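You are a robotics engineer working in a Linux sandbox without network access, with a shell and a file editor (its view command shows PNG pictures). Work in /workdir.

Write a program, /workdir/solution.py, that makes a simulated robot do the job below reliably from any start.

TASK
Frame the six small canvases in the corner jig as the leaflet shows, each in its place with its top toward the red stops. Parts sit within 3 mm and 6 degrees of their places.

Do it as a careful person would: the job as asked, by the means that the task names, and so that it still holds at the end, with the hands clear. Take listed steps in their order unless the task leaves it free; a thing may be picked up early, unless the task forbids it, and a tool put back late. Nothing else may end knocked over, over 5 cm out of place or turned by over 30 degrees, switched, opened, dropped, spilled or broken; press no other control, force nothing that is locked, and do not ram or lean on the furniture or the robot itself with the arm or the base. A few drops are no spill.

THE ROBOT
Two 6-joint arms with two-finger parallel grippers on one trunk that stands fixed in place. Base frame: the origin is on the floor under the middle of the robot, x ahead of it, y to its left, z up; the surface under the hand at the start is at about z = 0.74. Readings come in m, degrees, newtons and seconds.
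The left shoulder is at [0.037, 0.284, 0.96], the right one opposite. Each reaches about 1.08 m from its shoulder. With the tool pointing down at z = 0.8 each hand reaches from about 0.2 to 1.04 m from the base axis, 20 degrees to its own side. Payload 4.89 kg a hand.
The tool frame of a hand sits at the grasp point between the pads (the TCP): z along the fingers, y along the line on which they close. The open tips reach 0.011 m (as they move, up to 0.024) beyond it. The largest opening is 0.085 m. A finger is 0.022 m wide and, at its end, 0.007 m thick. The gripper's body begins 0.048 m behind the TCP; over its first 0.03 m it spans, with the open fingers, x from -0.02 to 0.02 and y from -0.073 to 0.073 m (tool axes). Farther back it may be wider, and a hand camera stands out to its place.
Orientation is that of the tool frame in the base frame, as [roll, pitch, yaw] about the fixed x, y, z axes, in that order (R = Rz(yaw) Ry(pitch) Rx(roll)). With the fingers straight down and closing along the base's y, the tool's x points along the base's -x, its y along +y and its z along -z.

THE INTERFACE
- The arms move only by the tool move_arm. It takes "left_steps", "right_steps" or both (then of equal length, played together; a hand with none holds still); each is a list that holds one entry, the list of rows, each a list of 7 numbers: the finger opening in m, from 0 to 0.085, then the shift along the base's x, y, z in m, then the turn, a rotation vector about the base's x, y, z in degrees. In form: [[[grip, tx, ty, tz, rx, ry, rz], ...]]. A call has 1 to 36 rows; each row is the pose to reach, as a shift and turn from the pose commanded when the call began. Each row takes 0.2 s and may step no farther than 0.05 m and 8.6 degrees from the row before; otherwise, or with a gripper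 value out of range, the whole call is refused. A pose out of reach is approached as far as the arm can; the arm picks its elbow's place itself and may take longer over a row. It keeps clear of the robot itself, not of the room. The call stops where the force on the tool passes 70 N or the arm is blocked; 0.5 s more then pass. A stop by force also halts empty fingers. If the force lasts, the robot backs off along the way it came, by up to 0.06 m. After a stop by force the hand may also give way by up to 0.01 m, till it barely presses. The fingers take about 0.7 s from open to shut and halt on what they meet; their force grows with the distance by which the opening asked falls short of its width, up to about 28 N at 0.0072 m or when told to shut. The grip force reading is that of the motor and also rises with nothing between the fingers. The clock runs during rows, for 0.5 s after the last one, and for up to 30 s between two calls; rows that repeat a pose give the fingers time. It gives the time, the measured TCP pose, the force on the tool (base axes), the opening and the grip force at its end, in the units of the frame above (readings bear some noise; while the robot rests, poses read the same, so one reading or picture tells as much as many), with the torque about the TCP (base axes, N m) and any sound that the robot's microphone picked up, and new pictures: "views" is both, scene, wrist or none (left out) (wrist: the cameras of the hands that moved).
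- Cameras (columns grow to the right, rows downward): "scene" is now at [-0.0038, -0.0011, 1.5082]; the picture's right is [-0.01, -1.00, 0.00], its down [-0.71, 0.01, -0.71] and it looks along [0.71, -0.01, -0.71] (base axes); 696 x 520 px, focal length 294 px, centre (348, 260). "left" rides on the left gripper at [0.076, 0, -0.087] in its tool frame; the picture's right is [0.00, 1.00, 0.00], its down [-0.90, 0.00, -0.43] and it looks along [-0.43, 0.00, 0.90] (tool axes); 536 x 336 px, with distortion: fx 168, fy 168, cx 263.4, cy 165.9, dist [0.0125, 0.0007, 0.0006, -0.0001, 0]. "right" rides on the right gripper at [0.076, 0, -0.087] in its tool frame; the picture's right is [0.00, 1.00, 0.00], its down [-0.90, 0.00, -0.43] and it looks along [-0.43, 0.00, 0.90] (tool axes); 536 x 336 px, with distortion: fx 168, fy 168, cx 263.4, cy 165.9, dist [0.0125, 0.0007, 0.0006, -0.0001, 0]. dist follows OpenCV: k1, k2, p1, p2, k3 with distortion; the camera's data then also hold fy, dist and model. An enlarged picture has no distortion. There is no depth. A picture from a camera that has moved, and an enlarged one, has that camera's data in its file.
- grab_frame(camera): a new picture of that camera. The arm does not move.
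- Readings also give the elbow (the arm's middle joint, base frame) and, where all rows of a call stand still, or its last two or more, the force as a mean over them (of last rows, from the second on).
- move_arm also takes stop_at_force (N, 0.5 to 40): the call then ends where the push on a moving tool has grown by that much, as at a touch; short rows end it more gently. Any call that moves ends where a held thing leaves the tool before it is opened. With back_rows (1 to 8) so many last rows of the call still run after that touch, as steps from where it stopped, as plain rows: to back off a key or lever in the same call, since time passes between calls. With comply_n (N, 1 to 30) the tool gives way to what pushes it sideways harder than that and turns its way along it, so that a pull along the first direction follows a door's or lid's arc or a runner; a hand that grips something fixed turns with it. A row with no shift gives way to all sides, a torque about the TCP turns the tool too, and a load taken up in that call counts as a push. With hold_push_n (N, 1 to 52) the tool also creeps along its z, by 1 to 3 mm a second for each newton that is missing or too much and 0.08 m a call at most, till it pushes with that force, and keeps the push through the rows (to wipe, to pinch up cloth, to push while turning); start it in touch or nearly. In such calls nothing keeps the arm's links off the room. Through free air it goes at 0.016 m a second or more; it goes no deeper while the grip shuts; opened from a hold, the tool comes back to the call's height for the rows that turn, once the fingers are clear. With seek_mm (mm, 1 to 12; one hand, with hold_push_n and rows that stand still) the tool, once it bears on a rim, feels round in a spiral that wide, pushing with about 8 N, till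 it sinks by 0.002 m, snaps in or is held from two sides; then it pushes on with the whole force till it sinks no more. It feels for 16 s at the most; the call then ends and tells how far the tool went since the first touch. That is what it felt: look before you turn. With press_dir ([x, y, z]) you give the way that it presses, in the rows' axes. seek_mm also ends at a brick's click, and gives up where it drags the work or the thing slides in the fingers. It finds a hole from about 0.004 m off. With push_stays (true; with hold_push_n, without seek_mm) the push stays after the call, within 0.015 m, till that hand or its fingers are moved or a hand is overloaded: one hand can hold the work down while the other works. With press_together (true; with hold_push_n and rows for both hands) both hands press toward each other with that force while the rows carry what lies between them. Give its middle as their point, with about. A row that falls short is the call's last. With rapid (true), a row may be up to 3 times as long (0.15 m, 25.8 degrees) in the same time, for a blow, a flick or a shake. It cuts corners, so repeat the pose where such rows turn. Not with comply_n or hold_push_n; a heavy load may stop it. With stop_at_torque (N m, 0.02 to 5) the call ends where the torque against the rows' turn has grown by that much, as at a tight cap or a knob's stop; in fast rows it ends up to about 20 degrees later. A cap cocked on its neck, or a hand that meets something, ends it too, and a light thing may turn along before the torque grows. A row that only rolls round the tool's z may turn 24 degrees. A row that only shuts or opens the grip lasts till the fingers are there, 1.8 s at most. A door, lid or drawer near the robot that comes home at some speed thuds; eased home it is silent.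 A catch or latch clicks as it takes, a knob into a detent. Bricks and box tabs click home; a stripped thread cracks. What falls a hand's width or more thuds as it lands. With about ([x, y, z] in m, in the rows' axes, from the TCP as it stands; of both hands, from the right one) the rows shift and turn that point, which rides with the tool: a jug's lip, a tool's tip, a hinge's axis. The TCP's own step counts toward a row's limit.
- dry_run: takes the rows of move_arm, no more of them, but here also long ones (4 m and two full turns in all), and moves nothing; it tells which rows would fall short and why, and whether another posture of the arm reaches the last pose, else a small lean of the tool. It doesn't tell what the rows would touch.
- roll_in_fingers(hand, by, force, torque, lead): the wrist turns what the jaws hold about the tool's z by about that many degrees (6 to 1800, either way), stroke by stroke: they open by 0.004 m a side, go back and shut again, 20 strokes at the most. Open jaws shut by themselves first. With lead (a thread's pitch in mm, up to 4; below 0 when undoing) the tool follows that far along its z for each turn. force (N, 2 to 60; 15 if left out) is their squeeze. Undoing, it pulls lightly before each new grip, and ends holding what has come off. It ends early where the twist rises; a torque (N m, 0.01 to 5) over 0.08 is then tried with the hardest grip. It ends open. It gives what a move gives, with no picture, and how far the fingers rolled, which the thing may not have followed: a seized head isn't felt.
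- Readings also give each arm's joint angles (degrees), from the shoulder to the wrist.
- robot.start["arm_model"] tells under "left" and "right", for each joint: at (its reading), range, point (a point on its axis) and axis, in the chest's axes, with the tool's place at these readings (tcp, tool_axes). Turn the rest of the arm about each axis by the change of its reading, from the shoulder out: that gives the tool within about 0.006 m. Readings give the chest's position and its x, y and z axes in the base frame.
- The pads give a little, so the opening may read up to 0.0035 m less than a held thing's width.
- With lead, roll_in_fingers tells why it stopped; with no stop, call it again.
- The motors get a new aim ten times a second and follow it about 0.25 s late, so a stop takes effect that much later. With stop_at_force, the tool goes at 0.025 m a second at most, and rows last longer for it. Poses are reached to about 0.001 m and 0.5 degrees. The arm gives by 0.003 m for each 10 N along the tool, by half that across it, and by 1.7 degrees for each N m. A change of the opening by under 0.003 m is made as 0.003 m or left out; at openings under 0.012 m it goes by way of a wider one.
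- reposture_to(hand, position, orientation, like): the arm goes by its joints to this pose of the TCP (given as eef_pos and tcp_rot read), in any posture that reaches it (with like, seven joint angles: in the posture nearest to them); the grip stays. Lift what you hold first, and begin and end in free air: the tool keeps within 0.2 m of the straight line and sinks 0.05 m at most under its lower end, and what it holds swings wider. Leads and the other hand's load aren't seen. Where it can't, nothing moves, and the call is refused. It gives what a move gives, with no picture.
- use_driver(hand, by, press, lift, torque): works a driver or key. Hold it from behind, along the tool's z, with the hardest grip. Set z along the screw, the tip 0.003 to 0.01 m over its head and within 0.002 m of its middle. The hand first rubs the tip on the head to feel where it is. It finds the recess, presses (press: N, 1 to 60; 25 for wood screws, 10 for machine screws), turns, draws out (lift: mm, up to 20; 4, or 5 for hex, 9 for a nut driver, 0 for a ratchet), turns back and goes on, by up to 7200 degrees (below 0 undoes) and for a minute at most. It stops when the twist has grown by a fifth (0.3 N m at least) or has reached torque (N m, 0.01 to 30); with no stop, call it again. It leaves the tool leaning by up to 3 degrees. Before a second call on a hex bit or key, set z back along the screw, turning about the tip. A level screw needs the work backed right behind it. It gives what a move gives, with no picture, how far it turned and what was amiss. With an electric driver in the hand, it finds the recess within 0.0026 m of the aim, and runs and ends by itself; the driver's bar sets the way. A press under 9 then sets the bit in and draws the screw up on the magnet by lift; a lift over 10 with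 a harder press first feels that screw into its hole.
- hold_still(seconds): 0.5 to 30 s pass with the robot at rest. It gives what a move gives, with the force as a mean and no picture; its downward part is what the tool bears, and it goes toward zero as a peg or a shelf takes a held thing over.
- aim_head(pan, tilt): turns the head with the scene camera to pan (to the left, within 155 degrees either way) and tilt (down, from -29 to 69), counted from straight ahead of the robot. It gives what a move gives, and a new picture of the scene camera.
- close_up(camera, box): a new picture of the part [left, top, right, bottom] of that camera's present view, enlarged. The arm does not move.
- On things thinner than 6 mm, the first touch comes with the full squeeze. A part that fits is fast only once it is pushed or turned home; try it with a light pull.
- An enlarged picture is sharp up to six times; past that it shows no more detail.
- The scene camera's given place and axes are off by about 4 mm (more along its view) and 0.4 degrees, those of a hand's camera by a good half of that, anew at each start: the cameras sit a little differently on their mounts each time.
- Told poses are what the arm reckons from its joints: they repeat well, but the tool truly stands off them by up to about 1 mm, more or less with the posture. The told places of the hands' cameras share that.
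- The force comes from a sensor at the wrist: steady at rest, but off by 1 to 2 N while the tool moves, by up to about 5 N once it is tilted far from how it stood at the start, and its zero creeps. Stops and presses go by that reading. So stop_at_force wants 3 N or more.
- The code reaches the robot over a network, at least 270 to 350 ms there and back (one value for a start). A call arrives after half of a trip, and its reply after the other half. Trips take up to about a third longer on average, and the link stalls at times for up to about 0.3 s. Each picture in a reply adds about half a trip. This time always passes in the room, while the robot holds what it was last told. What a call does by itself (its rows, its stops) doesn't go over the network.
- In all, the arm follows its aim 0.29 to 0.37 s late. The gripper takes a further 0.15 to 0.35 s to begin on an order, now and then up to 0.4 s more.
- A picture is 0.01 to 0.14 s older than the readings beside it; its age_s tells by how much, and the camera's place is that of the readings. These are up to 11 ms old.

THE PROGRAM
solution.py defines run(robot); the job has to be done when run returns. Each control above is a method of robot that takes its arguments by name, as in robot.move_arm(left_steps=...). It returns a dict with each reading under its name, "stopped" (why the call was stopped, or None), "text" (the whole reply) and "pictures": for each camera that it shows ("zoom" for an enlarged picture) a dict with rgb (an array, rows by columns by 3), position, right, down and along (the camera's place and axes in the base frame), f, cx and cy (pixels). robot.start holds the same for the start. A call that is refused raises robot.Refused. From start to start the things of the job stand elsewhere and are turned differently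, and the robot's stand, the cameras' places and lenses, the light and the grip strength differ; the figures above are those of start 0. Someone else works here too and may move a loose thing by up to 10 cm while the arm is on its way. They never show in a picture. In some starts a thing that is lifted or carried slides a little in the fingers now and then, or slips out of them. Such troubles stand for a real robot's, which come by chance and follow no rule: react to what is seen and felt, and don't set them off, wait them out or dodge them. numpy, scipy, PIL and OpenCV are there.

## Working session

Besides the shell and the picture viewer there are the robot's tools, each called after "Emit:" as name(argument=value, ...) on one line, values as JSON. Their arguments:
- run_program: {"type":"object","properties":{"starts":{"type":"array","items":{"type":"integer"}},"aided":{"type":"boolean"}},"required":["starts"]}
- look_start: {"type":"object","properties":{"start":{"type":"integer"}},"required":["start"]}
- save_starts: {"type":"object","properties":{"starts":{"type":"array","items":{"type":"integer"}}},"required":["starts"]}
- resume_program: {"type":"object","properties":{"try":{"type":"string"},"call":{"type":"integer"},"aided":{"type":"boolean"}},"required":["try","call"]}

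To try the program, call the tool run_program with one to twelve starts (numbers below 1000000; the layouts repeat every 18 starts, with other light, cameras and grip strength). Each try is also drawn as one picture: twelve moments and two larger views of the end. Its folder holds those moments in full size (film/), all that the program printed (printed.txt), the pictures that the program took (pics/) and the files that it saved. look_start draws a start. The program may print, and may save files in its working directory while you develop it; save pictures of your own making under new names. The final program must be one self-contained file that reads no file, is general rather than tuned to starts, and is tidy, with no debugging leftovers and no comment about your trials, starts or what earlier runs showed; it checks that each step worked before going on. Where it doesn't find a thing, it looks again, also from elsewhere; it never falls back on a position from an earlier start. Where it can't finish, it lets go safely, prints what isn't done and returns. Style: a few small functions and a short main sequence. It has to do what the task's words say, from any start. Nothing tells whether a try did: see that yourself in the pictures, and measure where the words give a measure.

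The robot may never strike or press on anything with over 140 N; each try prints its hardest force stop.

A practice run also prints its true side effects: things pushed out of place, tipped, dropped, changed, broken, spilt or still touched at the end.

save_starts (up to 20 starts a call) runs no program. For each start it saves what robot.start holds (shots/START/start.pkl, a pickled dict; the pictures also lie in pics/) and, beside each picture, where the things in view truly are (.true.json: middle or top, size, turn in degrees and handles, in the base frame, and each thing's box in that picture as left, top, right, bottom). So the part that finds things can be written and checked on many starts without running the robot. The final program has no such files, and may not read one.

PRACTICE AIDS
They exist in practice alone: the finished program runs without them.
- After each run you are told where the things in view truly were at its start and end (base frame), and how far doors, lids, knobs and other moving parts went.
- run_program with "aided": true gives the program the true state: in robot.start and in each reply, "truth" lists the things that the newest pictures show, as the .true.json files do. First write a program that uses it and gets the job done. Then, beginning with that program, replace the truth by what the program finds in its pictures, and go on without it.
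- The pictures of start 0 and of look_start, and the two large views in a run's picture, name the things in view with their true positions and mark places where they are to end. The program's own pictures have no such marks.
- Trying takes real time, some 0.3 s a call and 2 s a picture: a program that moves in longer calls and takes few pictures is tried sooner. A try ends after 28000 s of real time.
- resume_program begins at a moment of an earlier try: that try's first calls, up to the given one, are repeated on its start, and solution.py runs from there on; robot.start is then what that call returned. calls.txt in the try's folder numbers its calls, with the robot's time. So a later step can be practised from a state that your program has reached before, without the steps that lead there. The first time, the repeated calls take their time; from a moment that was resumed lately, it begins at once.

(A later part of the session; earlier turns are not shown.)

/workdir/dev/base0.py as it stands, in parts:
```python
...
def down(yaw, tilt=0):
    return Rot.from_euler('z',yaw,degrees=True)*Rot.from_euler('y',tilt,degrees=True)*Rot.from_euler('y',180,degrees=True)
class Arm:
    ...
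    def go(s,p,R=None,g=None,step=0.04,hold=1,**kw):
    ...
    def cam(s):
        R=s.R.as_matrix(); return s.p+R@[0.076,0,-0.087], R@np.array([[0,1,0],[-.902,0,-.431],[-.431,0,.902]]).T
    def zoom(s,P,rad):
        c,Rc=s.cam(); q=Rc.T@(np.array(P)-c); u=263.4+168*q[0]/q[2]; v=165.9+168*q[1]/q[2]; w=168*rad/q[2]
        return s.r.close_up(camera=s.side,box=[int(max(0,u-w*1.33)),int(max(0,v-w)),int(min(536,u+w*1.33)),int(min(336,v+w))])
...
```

View /workdir/dev/g.png

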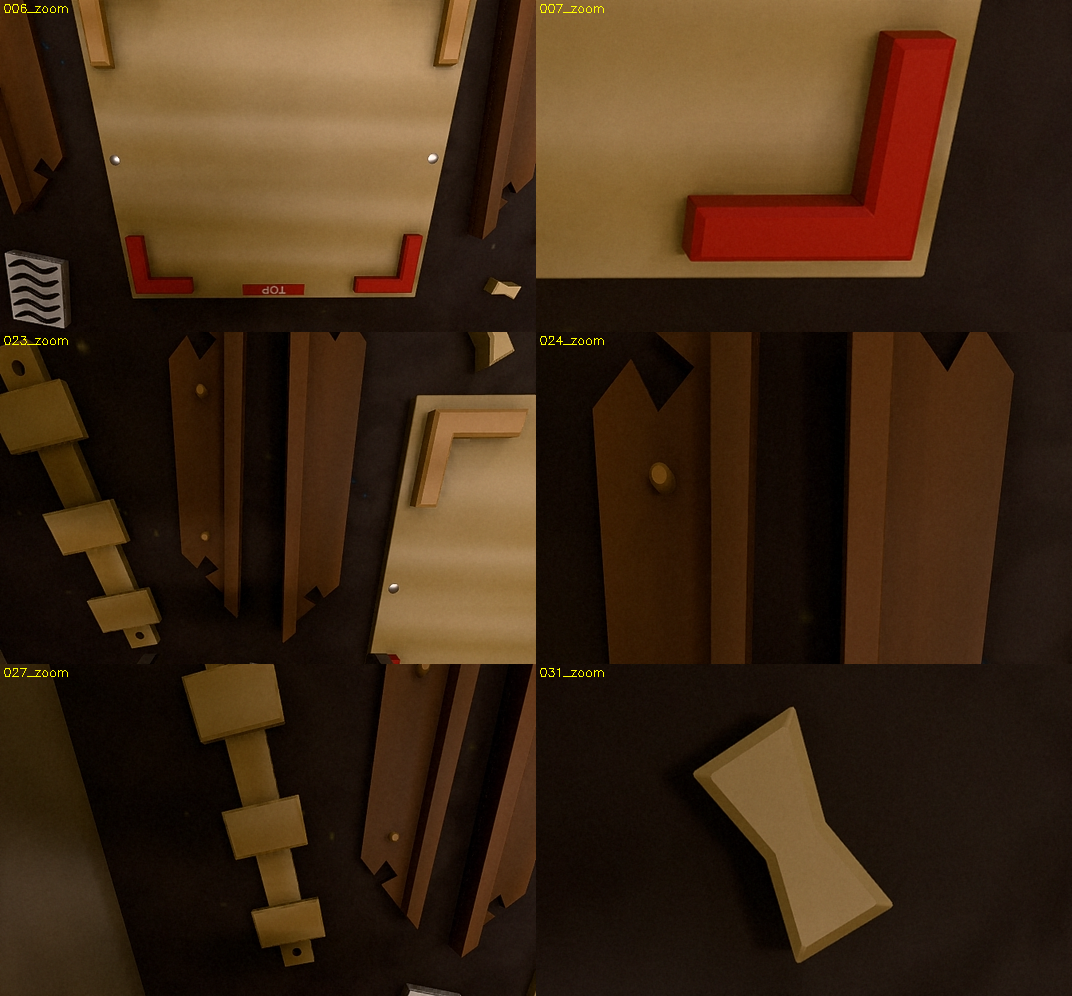

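View /workdir/dev/g2.png

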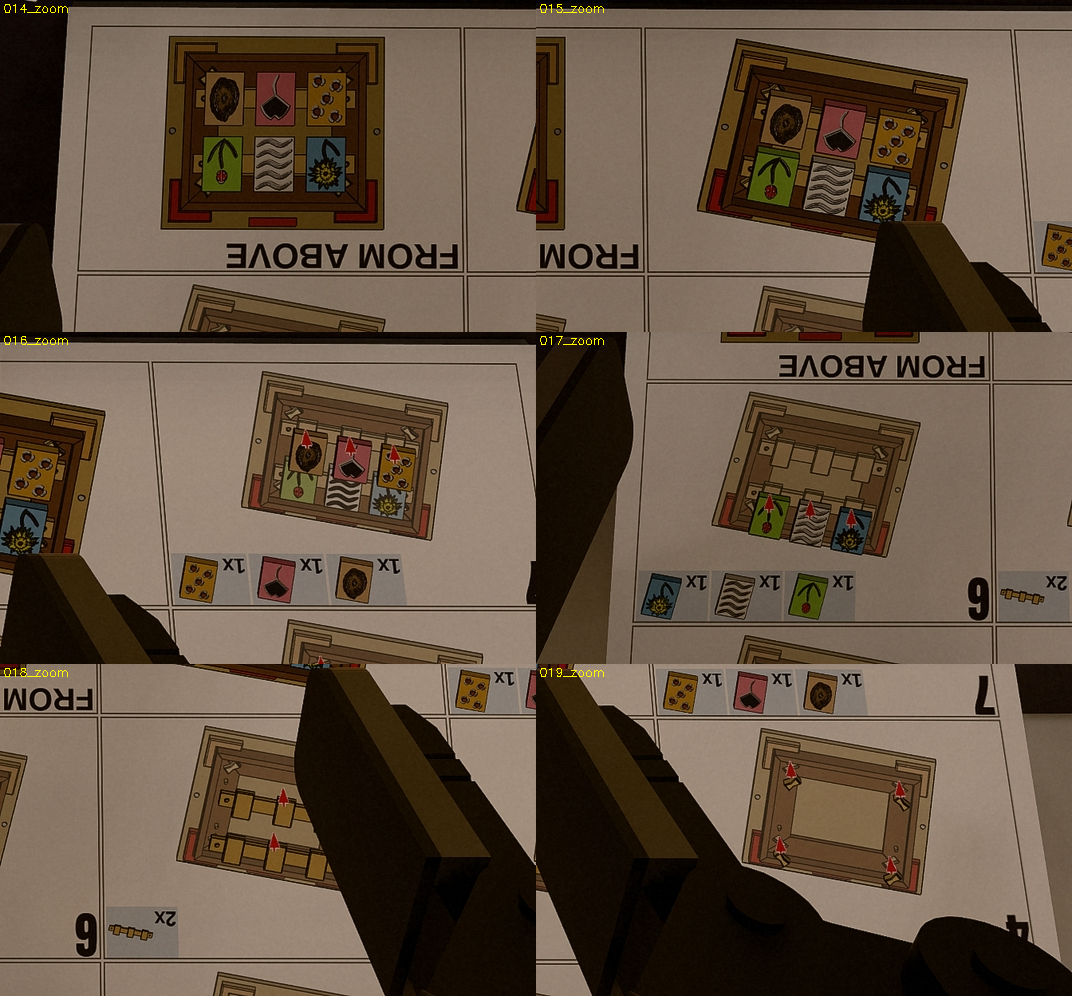

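```bash
cd /workdir; P=runs/004_start0/pics; python3 - <<'EOF'
import cv2,numpy as np
P='runs/004_start0/pics/'
def b(i):
    i=(np.clip(i/255.*1.6,0,1)**0.8*255).astype(np.uint8); return i
a=cv2.imread(P+'014_zoom.png')[25:240,150:400][::-1,::-1]
a=b(cv2.resize(a,None,fx=3,fy=3,interpolation=cv2.INTER_CUBIC))
cs=[b(cv2.resize(cv2.imread(P+'%03d_zoom.png'%k),(402,250))) for k in (35,37,39,42,44,46)]
G=np.zeros((750,750+804,3),np.uint8); G[:a.shape[0],:750]=a
for k,c in enumerate(cs): G[k//2*250:k//2*250+250,750+k%2*402:750+k%2*402+402]=c
cv2.imwrite('dev/g.png',G)
EOF
```

```text
(no output)
```

View /workdir/dev/g.png

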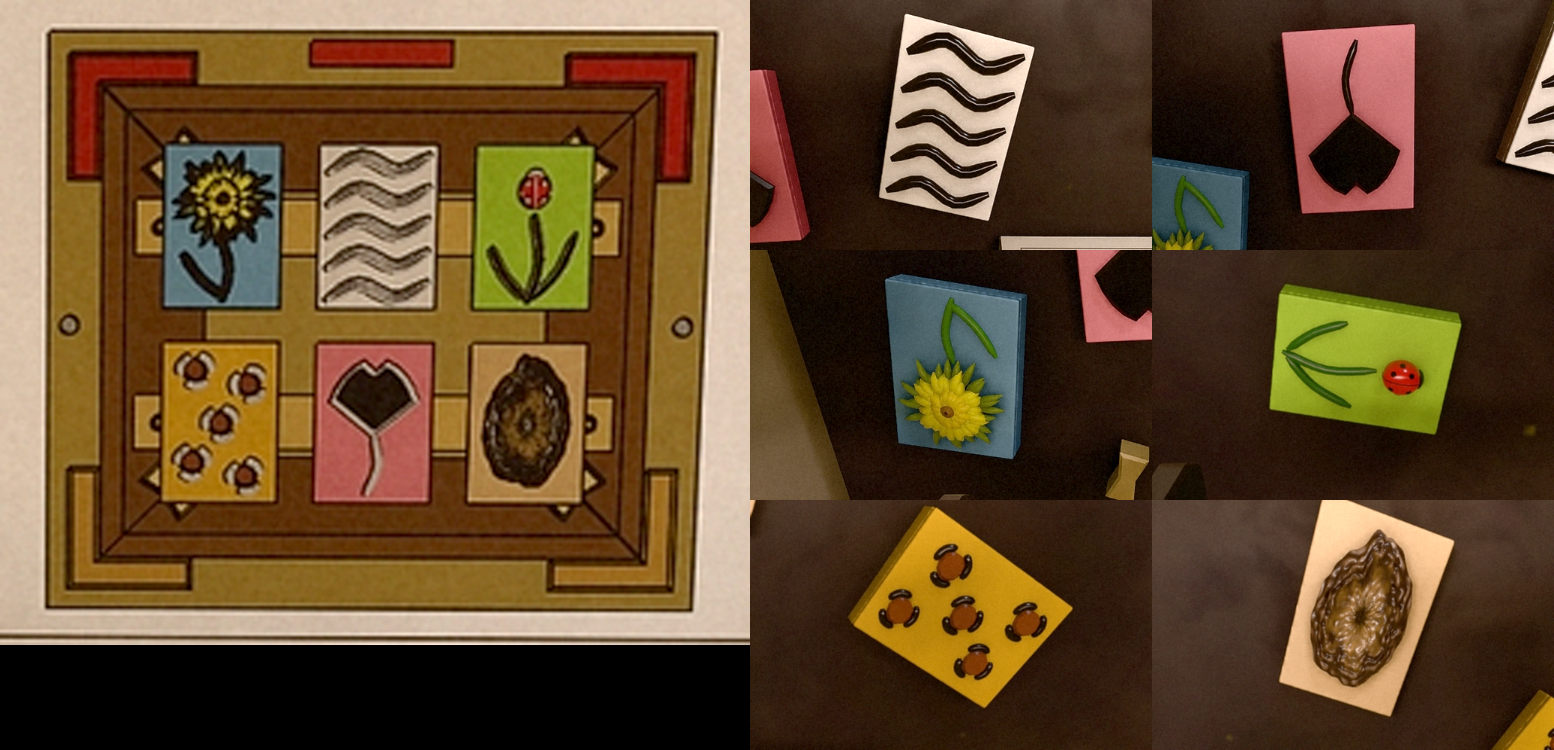

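```bash
cd /workdir; cat dev/base0.py > solution.py; cat >> solution.py <<'EOF'
D=[]
def keep(A,tag,r):
    for k,p in r['pictures'].items():
        D.append(dict(tag=tag,pic=p,p=A.p.copy(),R=A.R.as_matrix(),w=A.last[A.side+'_gripper_width'],side=A.side,q=A.last[A.side+'_joint angles']))
def run(robot):
    L=Arm(robot,'left'); R=Arm(robot,'right')
    L.go([0.5,0.35,1.05])
    R.go([0.45,-0.2,1.1])
    for pan,tilt in ((-40,40),(-70,40),(40,40)):
        keep(R,'head',robot.aim_head(pan=pan,tilt=tilt))
    R.go([0.7,-0.11,1.0],down(0))
    J=np.array([0.77,-0.11,0.745])
    for yaw in (0,90,170,-90):
        R.go(J+[-0.02,0,0.2],down(yaw))
        keep(R,'jig%d'%yaw,R.zoom(J,0.2))
        for dx,dy in ((-.1,-.12),(.1,-.12),(.1,.12),(-.1,.12)):
            try: keep(R,'jigc%d'%yaw,R.zoom(J+[dx,dy,0],0.055))
            except robot.Refused as e: print(e)
        if yaw==170: R.go(J+[-0.02,0,0.2],down(40))
    R.go(J+[-0.02,0,0.2],down(0))
    for g in (0.085,0.05,0.03,0.014,0.0):
        R.go(J+[0,0,0.04],down(0),g=g,hold=5)
        keep(R,'grip',R.zoom(R.p,0.05))
    keep(R,'gripfull',robot.grab_frame(camera='right'))
    R.go(J+[-0.02,0,0.15],down(0),g=0.085)
    for tag,P,rad in (('key',[0.615,-0.209,0.747],0.018),('bar',[0.60,-0.301,0.748],0.035),('bar',[0.78,-0.301,0.748],0.035),('sbar',[0.62,-0.37,0.748],0.035),('sbar',[0.745,-0.375,0.748],0.035)):
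        for yaw in (0,90,-90):
            R.go(np.array(P)+[0,0,0.055],down(yaw))
            keep(R,tag,R.zoom(P,rad))
            if yaw==90: R.go(np.array(P)+[0,0,0.055],down(0))
    R.go([0.65,-0.3,1.0],down(0))
    B=np.array([0.696,0.382,0.75]); u=np.array([np.cos(np.radians(143)),np.sin(np.radians(143)),0])
    for s in (-0.085,0,0.085):
        for yaw in (-37,53):
            L.go(B+u*s+[0,0,0.055],down(yaw))
            keep(L,'bat',L.zoom(B+u*s,0.04))
    for yaw in (-37,53):
        L.go(B+[0,0,0.13],down(yaw))
        keep(L,'batall',L.zoom(B,0.11))
    pickle.dump(D,open('meas.pkl','wb'))
EOF
```

```text
(no output)
```

Emit:
run_program(starts=[0])

```text
start 0: the program ran to its end; ended at 173 s after 96 calls; force stops 0; side effects: none; picture: runs/005_start0/film.png
truly, at the start (base frame, m): long frame bar middle [0.71, 0.083, 0.752], turned 7.0 degrees; short frame bar middle [0.673, 0.181, 0.752], turned 174.0 degrees; long frame bar middle [0.689, -0.301, 0.752], turned 0.0 degrees; short frame bar middle [0.681, -0.373, 0.752], turned 176.0 degrees; bow tie key middle [0.615, -0.209, 0.747], turned 29.0 degrees; bow tie key middle [0.993, -0.44, 0.747], turned -18.0 degrees; bow tie key middle [0.823, 0.147, 0.747], turned -176.0 degrees; bow tie key middle [0.88, 0.119, 0.747], turned -103.0 degrees; mounting batten middle [0.696, 0.382, 0.748], turned 143.0 degrees; mounting batten middle [0.717, -0.462, 0.748], turned 11.0 degrees; dandelion canvas middle [0.946, -0.51, 0.751], turned -99.0 degrees; zebra canvas middle [0.881, -0.336, 0.748], turned -103.0 degrees; ladybird canvas middle [0.976, 0.234, 0.751], turned -10.0 degrees; leopard canvas middle [0.939, 0.361, 0.748], turned 149.0 degrees; ginkgo canvas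 middle [0.895, -0.432, 0.748], turned -87.0 degrees; knot canvas middle [0.867, 0.262, 0.75], turned 72.0 degrees
truly, at the end (base frame, m): long frame bar middle [0.71, 0.083, 0.752], turned 7.0 degrees; short frame bar middle [0.673, 0.181, 0.752], turned 174.0 degrees; long frame bar middle [0.689, -0.301, 0.752], turned 0.0 degrees; short frame bar middle [0.681, -0.373, 0.752], turned 176.0 degrees; bow tie key middle [0.615, -0.209, 0.747], turned 29.0 degrees; bow tie key middle [0.993, -0.44, 0.747], turned -18.0 degrees; bow tie key middle [0.823, 0.147, 0.747], turned -176.0 degrees; bow tie key middle [0.88, 0.119, 0.747], turned -103.0 degrees; mounting batten middle [0.696, 0.382, 0.748], turned 143.0 degrees; mounting batten middle [0.717, -0.462, 0.748], turned 11.0 degrees; dandelion canvas middle [0.946, -0.51, 0.751], turned -99.0 degrees; zebra canvas middle [0.881, -0.336, 0.748], turned -103.0 degrees; ladybird canvas middle [0.976, 0.234, 0.751], turned -10.0 degrees; leopard canvas middle [0.939, 0.361, 0.748], turned 149.0 degrees; ginkgo canvas middle [0.895, -0.432, 0.748], turned -87.0 degrees; knot canvas middle [0.867, 0.262, 0.75], turned 72.0 degrees
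r [ 0.  -0.4  0.6] [ 0.   0.  -0.3] None [0.7, 0.9, 1.5] 0.0852 [-8.7, 26.3, 0.0, 112.6, 138.9, 90.0, -8.4] t 109.6
right go [ 0.62  -0.37   0.803] err [0.3 0.1 0. ] [-0.   0.1  0. ] None [0.6, 0.0, 1.4] 0.0852 [-8.7, 26.4, 0.0, 112.5, 138.9, 90.0, -98.7] t 113.6
right go [ 0.62  -0.37   0.803] err [-0.5 -0.3 -0.2] [-0.   0.   0.2] None [-0.2, 0.5, 0.5] 0.0852 [-8.7, 26.3, 0.0, 112.7, 139.1, 90.0, -8.9] t 117.7
right go [ 0.62  -0.37   0.803] err [0.3 0.5 0. ] [ 0.   0.1 -0.2] None [0.8, 0.5, 1.1] 0.0852 [-8.6, 26.4, 0.0, 112.5, 138.9, 90.1, 81.6] t 121.2
right go [ 0.745 -0.375  0.803] err [-0.5 -0.4 -0.2] [ 0.4  0.  -0. ] None [-0.5, 0.3, 1.0] 0.0852 [-7.7, 38.9, 0.0, 89.8, 128.7, 89.6, -7.7] t 125.3
right go [ 0.745 -0.375  0.803] err [0.  0.1 0. ] [ 0.1 -0.1  0.1] None [-0.1, 0.5, 0.8] 0.0852 [-7.5, 39.0, 0.0, 89.8, 128.8, 89.8, -97.7] t 129.3
right go [ 0.745 -0.375  0.803] err [0.  0.1 0.2] [-0.2 -0.2  0.3] None [0.3, 0.1, 0.0] 0.0852 [-7.4, 38.9, 0.0, 89.9, 129.0, 90.1, -7.8] t 133.4
right go [ 0.745 -0.375  0.803] err [0.1 0.1 0.3] [ 0.   0.  -0.2] None [0.2, 0.1, 0.6] 0.0852 [-7.5, 39.0, 0.0, 89.7, 128.7, 90.0, 82.7] t 136.9
right go [ 0.65 -0.3   1.  ] err [-0.3 -0.3 -0.3] [ 0.   0.1 -0.1] None [0.7, -1.0, 0.8] 0.0852 [-1.4, 15.8, 0.0, 93.1, 108.9, 90.0, -1.3] t 140.9
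left go [0.7639 0.3308 0.805 ] err [ 0.1 -0.8 -0.3] [ 0.08 -0.06 -0.1 ] None [-0.4, -0.1, 0.4] 0.0852 [-3.6, 41.4, 0.0, 85.0, 126.5, 90.1, -40.7] t 144.1
left go [0.7639 0.3308 0.805 ] err [-0.3  0.7 -0.1] [ 0.02 -0.14 -0.  ] None [0.4, 0.2, 0.2] 0.0852 [-3.7, 41.3, 0.0, 85.1, 126.6, 90.0, 49.3] t 148.2
left go [0.696 0.382 0.805] err [0.4 0.2 0.4] [ 0.24 -0.18  0.  ] None [0.8, -0.4, 0.1] 0.0852 [-8.7, 33.6, 0.0, 99.2, 133.1, 90.2, -45.6] t 152.2
left go [0.696 0.382 0.805] err [ 0.2 -0.2  0. ] [-0.12 -0.16  0.2 ] None [0.1, 0.6, -0.2] 0.0852 [-8.8, 33.7, 0.0, 99.2, 133.0, 89.8, 44.4] t 156.3
left go [0.6281 0.4332 0.805 ] err [-0.4  0.  -0.1] [ 0.   0.  -0.2] None [-0.3, 0.1, 0.1] 0.0852 [-15.0, 26.7, 0.0, 111.5, 138.3, 90.0, -52.2] t 160.3
left go [0.6281 0.4332 0.805 ] err [-0.4 -0.1 -0.2] [ 0.06  0.08 -0.  ] None [0.2, 0.3, -0.4] 0.0852 [-14.9, 26.8, 0.0, 111.5, 138.2, 90.1, 38.1] t 164.4
left go [0.696 0.382 0.88 ] err [ 0.7 -0.1 -0.4] [0.26 0.18 0.2 ] None [0.2, 0.7, -0.5] 0.0852 [-8.6, 27.6, 0.0, 95.7, 123.1, 90.3, -45.4] t 168.5
left go [0.696 0.382 0.88 ] err [0.4 0.  0.1] [ 0.02 -0.14 -0.  ] None [0.3, -0.2, -0.1] 0.0852 [-8.7, 27.4, 0.0, 96.0, 123.5, 90.0, 44.3] t 172.5
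```

```bash
cd /workdir; ls runs/005_start0 | head; cat > dev/util.py <<'EOF'
import numpy as np, cv2, pickle
def bright(i,g=1.5):
    return (np.clip(i/255.*g,0,1)**0.75*255).astype(np.uint8)
def grid(ims,cols,out,labels=None,sc=1):
    if sc!=1: ims=[cv2.resize(i,None,fx=sc,fy=sc,interpolation=cv2.INTER_AREA if sc<1 else cv2.INTER_CUBIC) for i in ims]
    h=max(i.shape[0] for i in ims); w=max(i.shape[1] for i in ims)
    rows=(len(ims)+cols-1)//cols
    G=np.zeros((rows*h,cols*w,3),np.uint8)
    for k,i in enumerate(ims):
        G[k//cols*h:k//cols*h+i.shape[0],k%cols*w:k%cols*w+i.shape[1]]=i
        if labels: cv2.putText(G,str(labels[k]),(k%cols*w+3,k//cols*h+14),0,0.5,(255,255,0),1)
    cv2.imwrite(out,G[:,:,::-1])
EOF
python3 - <<'EOF'
import sys; sys.path.insert(0,'dev')
from util import *
D=pickle.load(open('runs/005_start0/meas.pkl','rb'))
print([(i,d['tag'],d['pic']['rgb'].shape[:2],round(d['pic']['f'])) for i,d in enumerate(D)])
grid([bright(d['pic']['rgb']) for d in D[:3]],3,'dev/g.png',sc=0.75)
I=[i for i,d in enumerate(D) if d['tag'] in('grip','gripfull','key')]
grid([bright(D[i]['pic']['rgb']) for i in I],3,'dev/g2.png',I)
EOF
```

```text
calls.txt
film
film.png
meas.pkl
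pics
printed.txt
solution.py
[(0, 'head', (520, 696), 294), (1, 'head', (520, 696), 294), (2, 'head', (520, 696), 294), (3, 'jig0', (332, 536), 251), (4, 'jigc0', (332, 536), 778), (5, 'jigc0', (332, 536), 1034), (6, 'jigc0', (332, 536), 1034), (7, 'jigc0', (332, 536), 778), (8, 'jig90', (332, 536), 243), (9, 'jigc90', (332, 536), 733), (10, 'jigc90', (332, 536), 731), (11, 'jigc90', (332, 536), 1034), (12, 'jigc90', (332, 536), 1034), (13, 'jig170', (332, 536), 237), (14, 'jigc170', (332, 536), 946), (15, 'jigc170', (332, 536), 754), (16, 'jigc170', (332, 536), 758), (17, 'jigc170', (332, 536), 1014), (18, 'jig-90', (332, 536), 243), (19, 'jigc-90', (332, 536), 1034), (20, 'jigc-90', (332, 536), 1034), (21, 'jigc-90', (332, 536), 731), (22, 'jigc-90', (332, 536), 733), (23, 'grip', (332, 536), 372), (24, 'grip', (332, 536), 372), (25, 'grip', (332, 536), 372), (26, 'grip', (332, 536), 372), (27, 'grip', (332, 536), 372), (28, 'gripfull', (336, 536), 168), (29, 'key', (332, 536), 1507), (30, 'key', (332, 536), 1468), (31, 'key', (332, 536), 1468), (32, 'bar', (332, 536), 764), (33, 'bar', (332, 536), 764), (34, 'bar', (332, 536), 764), (35, 'bar', (332, 536), 764), (36, 'bar', (332, 536), 764), (37, 'bar', (332, 536), 764), (38, 'sbar', (332, 536), 764), (39, 'sbar', (332, 536), 754), (40, 'sbar', (332, 536), 764), (41, 'sbar', (332, 536), 764), (42, 'sbar', (332, 536), 764), (43, 'sbar', (332, 536), 764), (44, 'bat', (332, 536), 664), (45, 'bat', (332, 536), 664), (46, 'bat', (332, 536), 673), (47, 'bat', (332, 536), 664), (48, 'bat', (332, 536), 672), (49, 'bat', (332, 536), 672), (50, 'batall', (332, 536), 345), (51, 'batall', (332, 536), 345)]
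```

View /workdir/dev/g.png

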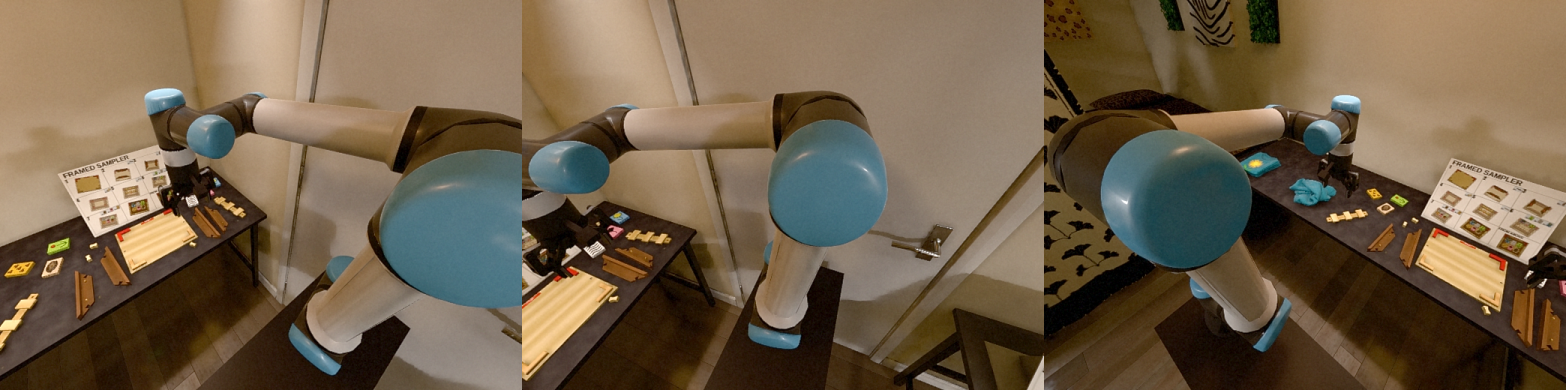

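View /workdir/dev/g2.png

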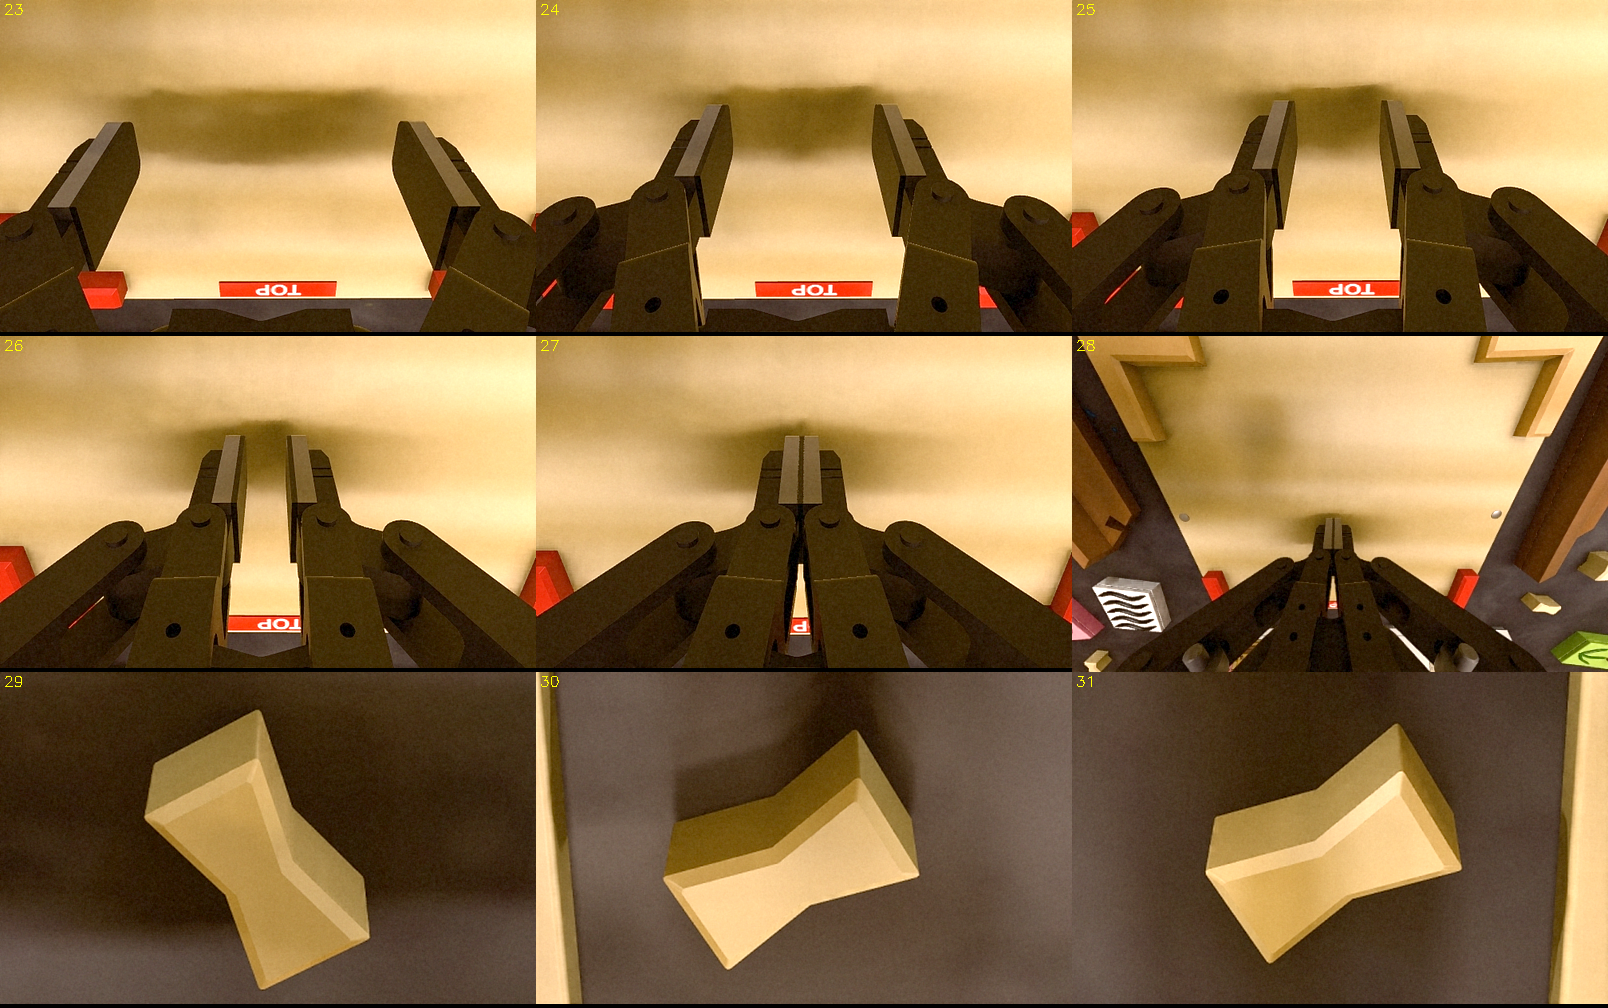

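```bash
cd /workdir; python3 - <<'EOF'
import sys; sys.path.insert(0,'dev')
from util import *
D=pickle.load(open('runs/005_start0/meas.pkl','rb'))
I=[32,33,34,38,39,40,44,45,47]
grid([bright(D[i]['pic']['rgb']) for i in I],3,'dev/g.png',I)
EOF
```

```text
(no output)
```

View /workdir/dev/g.png

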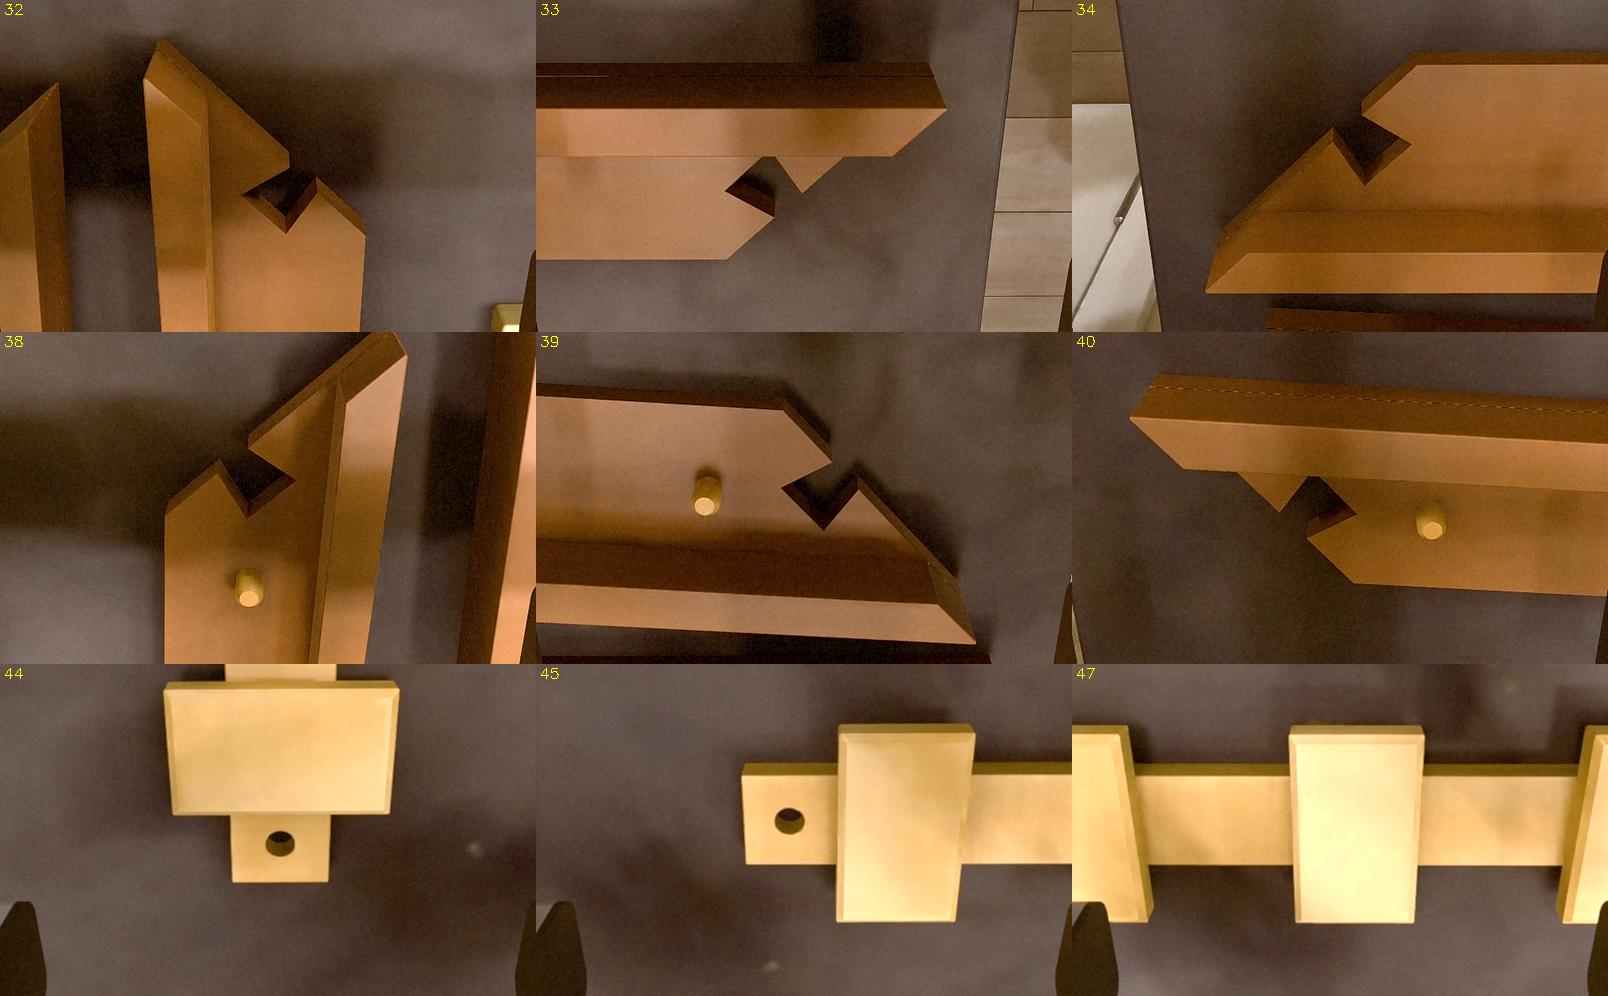

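```bash
cd /workdir; cat > dev/fit0.py <<'EOF'
import numpy as np, cv2, pickle
from scipy.spatial.transform import Rotation as Rot
from scipy.optimize import least_squares
from util import *
def rect(a,b,c=(0,0)): return np.array([[a,b],[-a,b],[-a,-b],[a,-b]],float)+c
def disc(r,c=(0,0),n=16):
    t=np.arange(n)*2*np.pi/n; return np.c_[np.cos(t),np.sin(t)]*r+c
def inset(P,d):
    P=np.array(P,float); e=np.roll(P,-1,0)-P; e/=np.linalg.norm(e,axis=1)[:,None]
    s=np.sign(np.sum(P[:,0]*np.roll(P[:,1],-1)-P[:,1]*np.roll(P[:,0],-1)))
    n=s*np.c_[-e[:,1],e[:,0]]; m=np.roll(n,1,0)
    return P+d*(n+m)/(1+np.sum(n*m,1))[:,None]
def loft(*rings):
    R=[np.c_[np.array(P,float),np.full(len(P),z)] for P,z in rings]; n=len(R[0]); E=[];F=[R[0],R[-1]]
    for r in R: E+=[(r[i],r[(i+1)%n]) for i in range(n)]
    for a,b in zip(R,R[1:]):
        if n!=16: E+=[(a[i],b[i]) for i in range(n)]
        F+=[np.array([a[i],a[(i+1)%n],b[(i+1)%n],b[i]]) for i in range(n)]
    return E,F
def shape(*lofts):
    E=np.array([e for l in lofts for e in l[0]])/1000; F=[f/1000 for l in lofts for f in l[1]]
    return E,F
def hidden(P,C,F):
    T=np.array([[f[0],f[i],f[i+1]] for f in F for i in range(1,len(f)-1)])-C
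    idx=np.cumsum([0]+[len(f)-2 for f in F])[:-1]
    d=P-C; L=np.linalg.norm(d,axis=1); d=d/L[:,None]
    a,b,c=T[:,0],T[:,1],T[:,2]
    s1,s2,s3=d@np.cross(a,b).T,d@np.cross(b,c).T,d@np.cross(c,a).T
    t=np.sum(a*np.cross(b,c),1)/(s1+s2+s3+1e-30)
    hit=(s1*s2>0)&(s1*s3>0)&(t>0)&(t<L[:,None]-0.0002)
    return (np.add.reduceat(hit.astype(np.int8),idx,axis=1)%2).any(1)
def camof(pic,he=np.zeros(6)):
    R=np.array([pic['right'],pic['down'],pic['along']]).T; U,_,V=np.linalg.svd(R); R=U@V
    return R@Rot.from_rotvec(he[3:]).as_matrix(), np.array(pic['position'])+R@he[:3]
def proj(pic,cam,P):
    q=(P-cam[1])@cam[0]; return q[...,:2]/q[...,2:]*pic['f']+[pic['cx']-.5,pic['cy']-.5]
def place(E,pose):
    return E@Rot.from_euler('z',pose[3]).as_matrix().T+pose[:3]
def measure(pic,cam,E,F,L,extra=None):
    a,b=proj(pic,cam,E[:,0]),proj(pic,cam,E[:,1]); ln=np.minimum(np.linalg.norm(b-a,axis=1),3000)
    ok=((E[:,0]-cam[1])@cam[0][:,2]>0.01)&((E[:,1]-cam[1])@cam[0][:,2]>0.01)
    ei=np.concatenate([np.full(int(l/6+.6),i) for i,l in enumerate(ln*ok)]).astype(int)
    t=np.concatenate([(np.arange(int(l/6+.6))+.5)/max(1,int(l/6+.6)) for l in ln*ok])
    P=E[ei,0]*(1-t[:,None])+E[ei,1]*t[:,None]; u=proj(pic,cam,P); h,w=pic['rgb'].shape[:2]
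    k=(u[:,0]>L)&(u[:,0]<w-L)&(u[:,1]>L)&(u[:,1]<h-L); ei,t,P,u=ei[k],t[k],P[k],u[k]
    if len(P)==0: return None
    k=~hidden(P,cam[1],F); ei,t,P,u=ei[k],t[k],P[k],u[k]
    if len(P)==0: return None
    d=(b-a)[ei]/np.linalg.norm(b-a,axis=1)[ei,None]; n=np.c_[-d[:,1],d[:,0]]
    if 'g' not in pic: pic['g']=cv2.GaussianBlur(np.sqrt(pic['rgb'].astype(np.float32)+4),(0,0),0.8)
    s=np.arange(-L-1,L+1.1,0.5); prof=0
    for j in (-2.5,-1.2,0,1.2,2.5):
        m=(u[:,None]+d[:,None]*j+n[:,None]*s[:,None]).astype(np.float32); prof=prof+cv2.remap(pic['g'],m[...,0],m[...,1],cv2.INTER_LINEAR)/5
    G=np.linalg.norm(prof[:,2:]-prof[:,:-2],axis=2); s=s[1:-1]
    pk=(G[:,1:-1]>=G[:,2:])&(G[:,1:-1]>G[:,:-2])&(G[:,1:-1]>0.2)
    sc=np.where(pk,np.minimum(G[:,1:-1],0.6)*np.exp(-0.5*(s[1:-1]/(0.5*L))**2),0); j=sc.argmax(1)+1; r=np.arange(len(j))
    off=s[j]+0.25*(G[r,j-1]-G[r,j+1])/(G[r,j-1]-2*G[r,j]+G[r,j+1]-1e-9)
    k=sc.max(1)>0
    return dict(ei=ei[k],t=t[k],q=(u+n*off[:,None])[k],n=n[k],w=np.minimum(G[r,j]/0.6,1)[k],all=u)
def fit(views,model,prm,free,Ls=(14,10,6,4,3,2,2),jit=True):
    """model(prm,view)->E,F in base frame"""
    jv=np.zeros((len(views),3))
    def he(p,v): return np.array([p['%s%d'%(v['side'][0],i)] for i in range(6)])*[.001,.001,.001,.01,.01,.01]
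    for L in Ls:
        M=[measure(v['pic'],camof(v['pic'],he(prm,v)),*model(prm,v),L) for v in views]
        def res(x):
            p=dict(prm); p.update(zip(free,x)); out=[]; cache={}
            for v,m in zip(views,M):
                if m is None: continue
                key=v.get('obj')
                if key not in cache: cache[key]=model(p,v)[0]
                E=cache[key]; P=E[m['ei'],0]*(1-m['t'][:,None])+E[m['ei'],1]*m['t'][:,None]
                out.append(np.sum((proj(v['pic'],camof(v['pic'],he(p,v)),P)-m['q'])*m['n'],1)*m['w'])
            return np.concatenate(out+[0.3*(x-x0)])
        x0=np.array([prm[k] for k in free],float)
        r=least_squares(res,x0,loss='soft_l1',f_scale=max(0.4,L/6),max_nfev=6,diff_step=None,x_scale=1)
        prm.update(zip(free,r.x))
    print('rms',np.sqrt(np.mean(r.fun**2)).round(3),'med',np.median(abs(r.fun)).round(3),len(r.fun),{k:round(float(prm[k]),2) for k in free})
    outs=[]
    for v in views:
        m=measure(v['pic'],camof(v['pic'],he(prm,v)),*model(prm,v),2); im=bright(v['pic']['rgb'],1.2).copy()
        if m:
            for u in m['all']: cv2.circle(im,(int(u[0]*16),int(u[1]*16)),10,(0,255,255),-1,cv2.LINE_AA,4)
        outs.append(im)
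    return outs
def back(pic,u,z):
    R,C=camof(pic); d=R@[(u[0]-pic['cx'])/pic['f'],(u[1]-pic['cy'])/pic['f'],1]; return C+d*(z-C[2])/d[2]
def rectify(pic,c,half,z,res=0.0005):
    xs=np.arange(half[0],-half[0],-res); ys=np.arange(half[1],-half[1],-res)
    P=np.stack(np.broadcast_arrays(c[0]+xs[:,None],c[1]+ys[None],z),-1); u=proj(pic,camof(pic),P).astype(np.float32)
    return cv2.remap(pic['rgb'],u[...,0],u[...,1],cv2.INTER_LINEAR)
EOF
cd dev; python3 - <<'EOF'
from fit0 import *
D=pickle.load(open('../runs/005_start0/meas.pkl','rb'))
ims=[]
for i in (3,8):
    im=rectify(D[i]['pic'],(0.77,-0.11),(0.16,0.17),0.748).copy()
    for k in range(0,680,20):
        c=(0,255,255) if k%100==0 else (0,90,90)
        im[k:k+1,::4]=c; im[::4,k:k+1]=c
    ims.append(im)
grid(ims,2,'g.png')
EOF
```

```text
(no output)
```

View /workdir/dev/g.png

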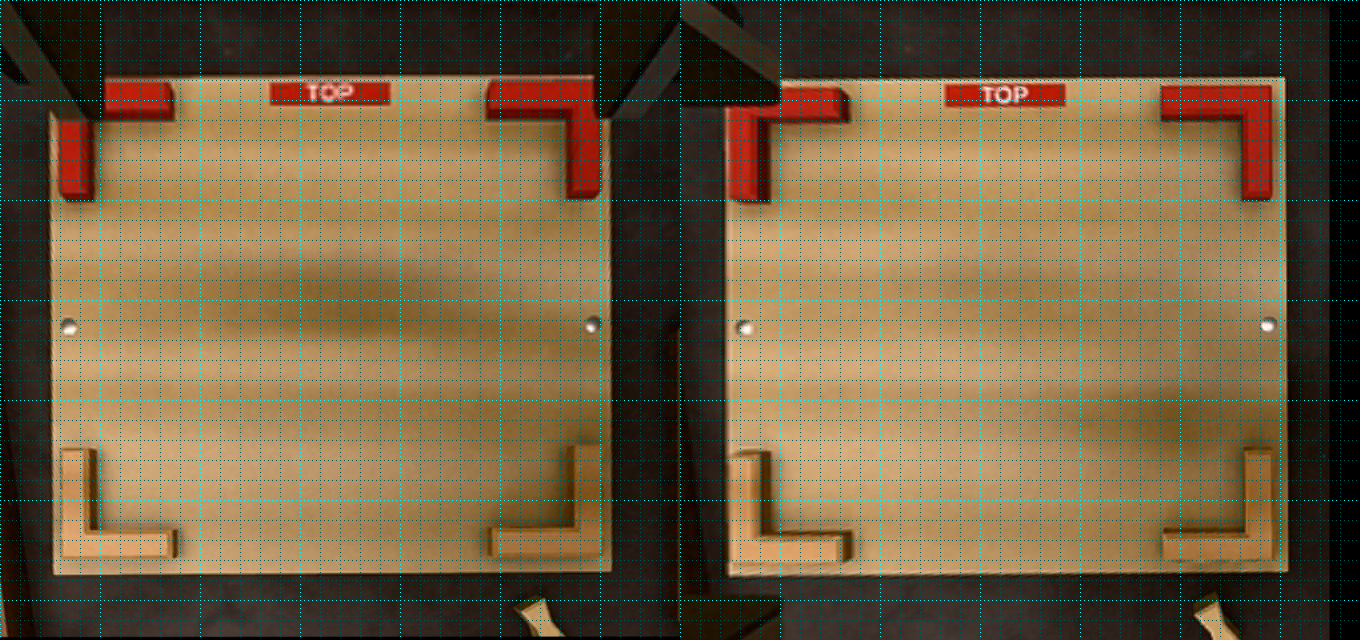

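```bash
cd /workdir/dev; cat > meas1.py <<'EOF'
from fit0 import *
D=pickle.load(open('../runs/005_start0/meas.pkl','rb'))
def jig(p):
    L=[loft((rect(p['pa'],p['pb']),-p['pt']),(rect(p['pa'],p['pb']),0))]
    for sx in (1,-1):
        for sy in (1,-1):
            a,b,w,l=p['ia'],p['ib'],p['sw'],p['sl']
            P=np.array([[a,b],[a,b-l],[a+w,b-l],[a+w,b+w],[a-l,b+w],[a-l,b]])*[sx,sy]
            L.append(loft((P,0),(P,p['sh']-p['cv']),(inset(P,p['ch']),p['sh'])))
    L.append(loft((rect(p['la'],p['lb'],(p['lx'],0)),0.0),(rect(p['la'],p['lb'],(p['lx'],0)),0.01)))
    return shape(*L)
def posed(sh,p,o):
    pose=np.array([p[o+'x']/1000,p[o+'y']/1000,p[o+'z']/1000,np.radians(p[o+'a'])])
    return place(sh[0],pose),[place(f,pose) for f in sh[1]]
prm={s+str(i):0. for s in 'lr' for i in range(6)}
prm.update(pa=124,pb=140,pt=8,ia=103,ib=119,sw=14,sl=41,sh=12,cv=2,ch=2,la=5.5,lb=30,lx=115,Jx=767.5,Jy=-105.5,Jz=748,Ja=0.3)
if __name__=='__main__':
    V=[d for d in D if d['tag'].startswith('jig')]
    m=lambda p,v:posed(jig(p),p,'J')
    HE=['r%d'%i for i in range(6)]; PO=['Jx','Jy','Jz','Ja']
    fit([v for v in V if not v['tag'].startswith('jigc')],m,prm,PO+HE+['pa','pb'],Ls=(8,5,3))
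    o=fit(V,m,prm,PO+HE+['pa','pb','pt','ia','ib','sw','sl','sh','cv','ch','la','lb','lx'],Ls=(8,6,4,3,2,2))
    pickle.dump(prm,open('prm.pkl','wb'))
    grid([o[i] for i in (1,2,6,8,12,16)],3,'g.png')
EOF
time python3 meas1.py
```

```text
rms 0.863 med 0.374 2168 {'Jx': 766.63, 'Jy': -104.72, 'Jz': 746.68, 'Ja': -0.01, 'r0': 1.18, 'r1': 0.32, 'r2': -2.34, 'r3': 0.47, 'r4': -0.25, 'r5': 0.56, 'pa': 125.34, 'pb': 141.39}
rms 0.528 med 0.275 8267 {'Jx': 768.01, 'Jy': -107.35, 'Jz': 801.86, 'Ja': -10.15, 'r0': 16.44, 'r1': 27.57, 'r2': -67.3, 'r3': 0.18, 'r4': -8.04, 'r5': 16.45, 'pa': 131.89, 'pb': 148.91, 'pt': 8.0, 'ia': 108.13, 'ib': 125.19, 'sw': 14.92, 'sl': 42.65, 'sh': 11.67, 'cv': 2.19, 'ch': 2.1, 'la': 5.97, 'lb': 32.14, 'lx': 122.68}
real	0m4.823s
user	0m6.939s
sys	0m0.309s
```

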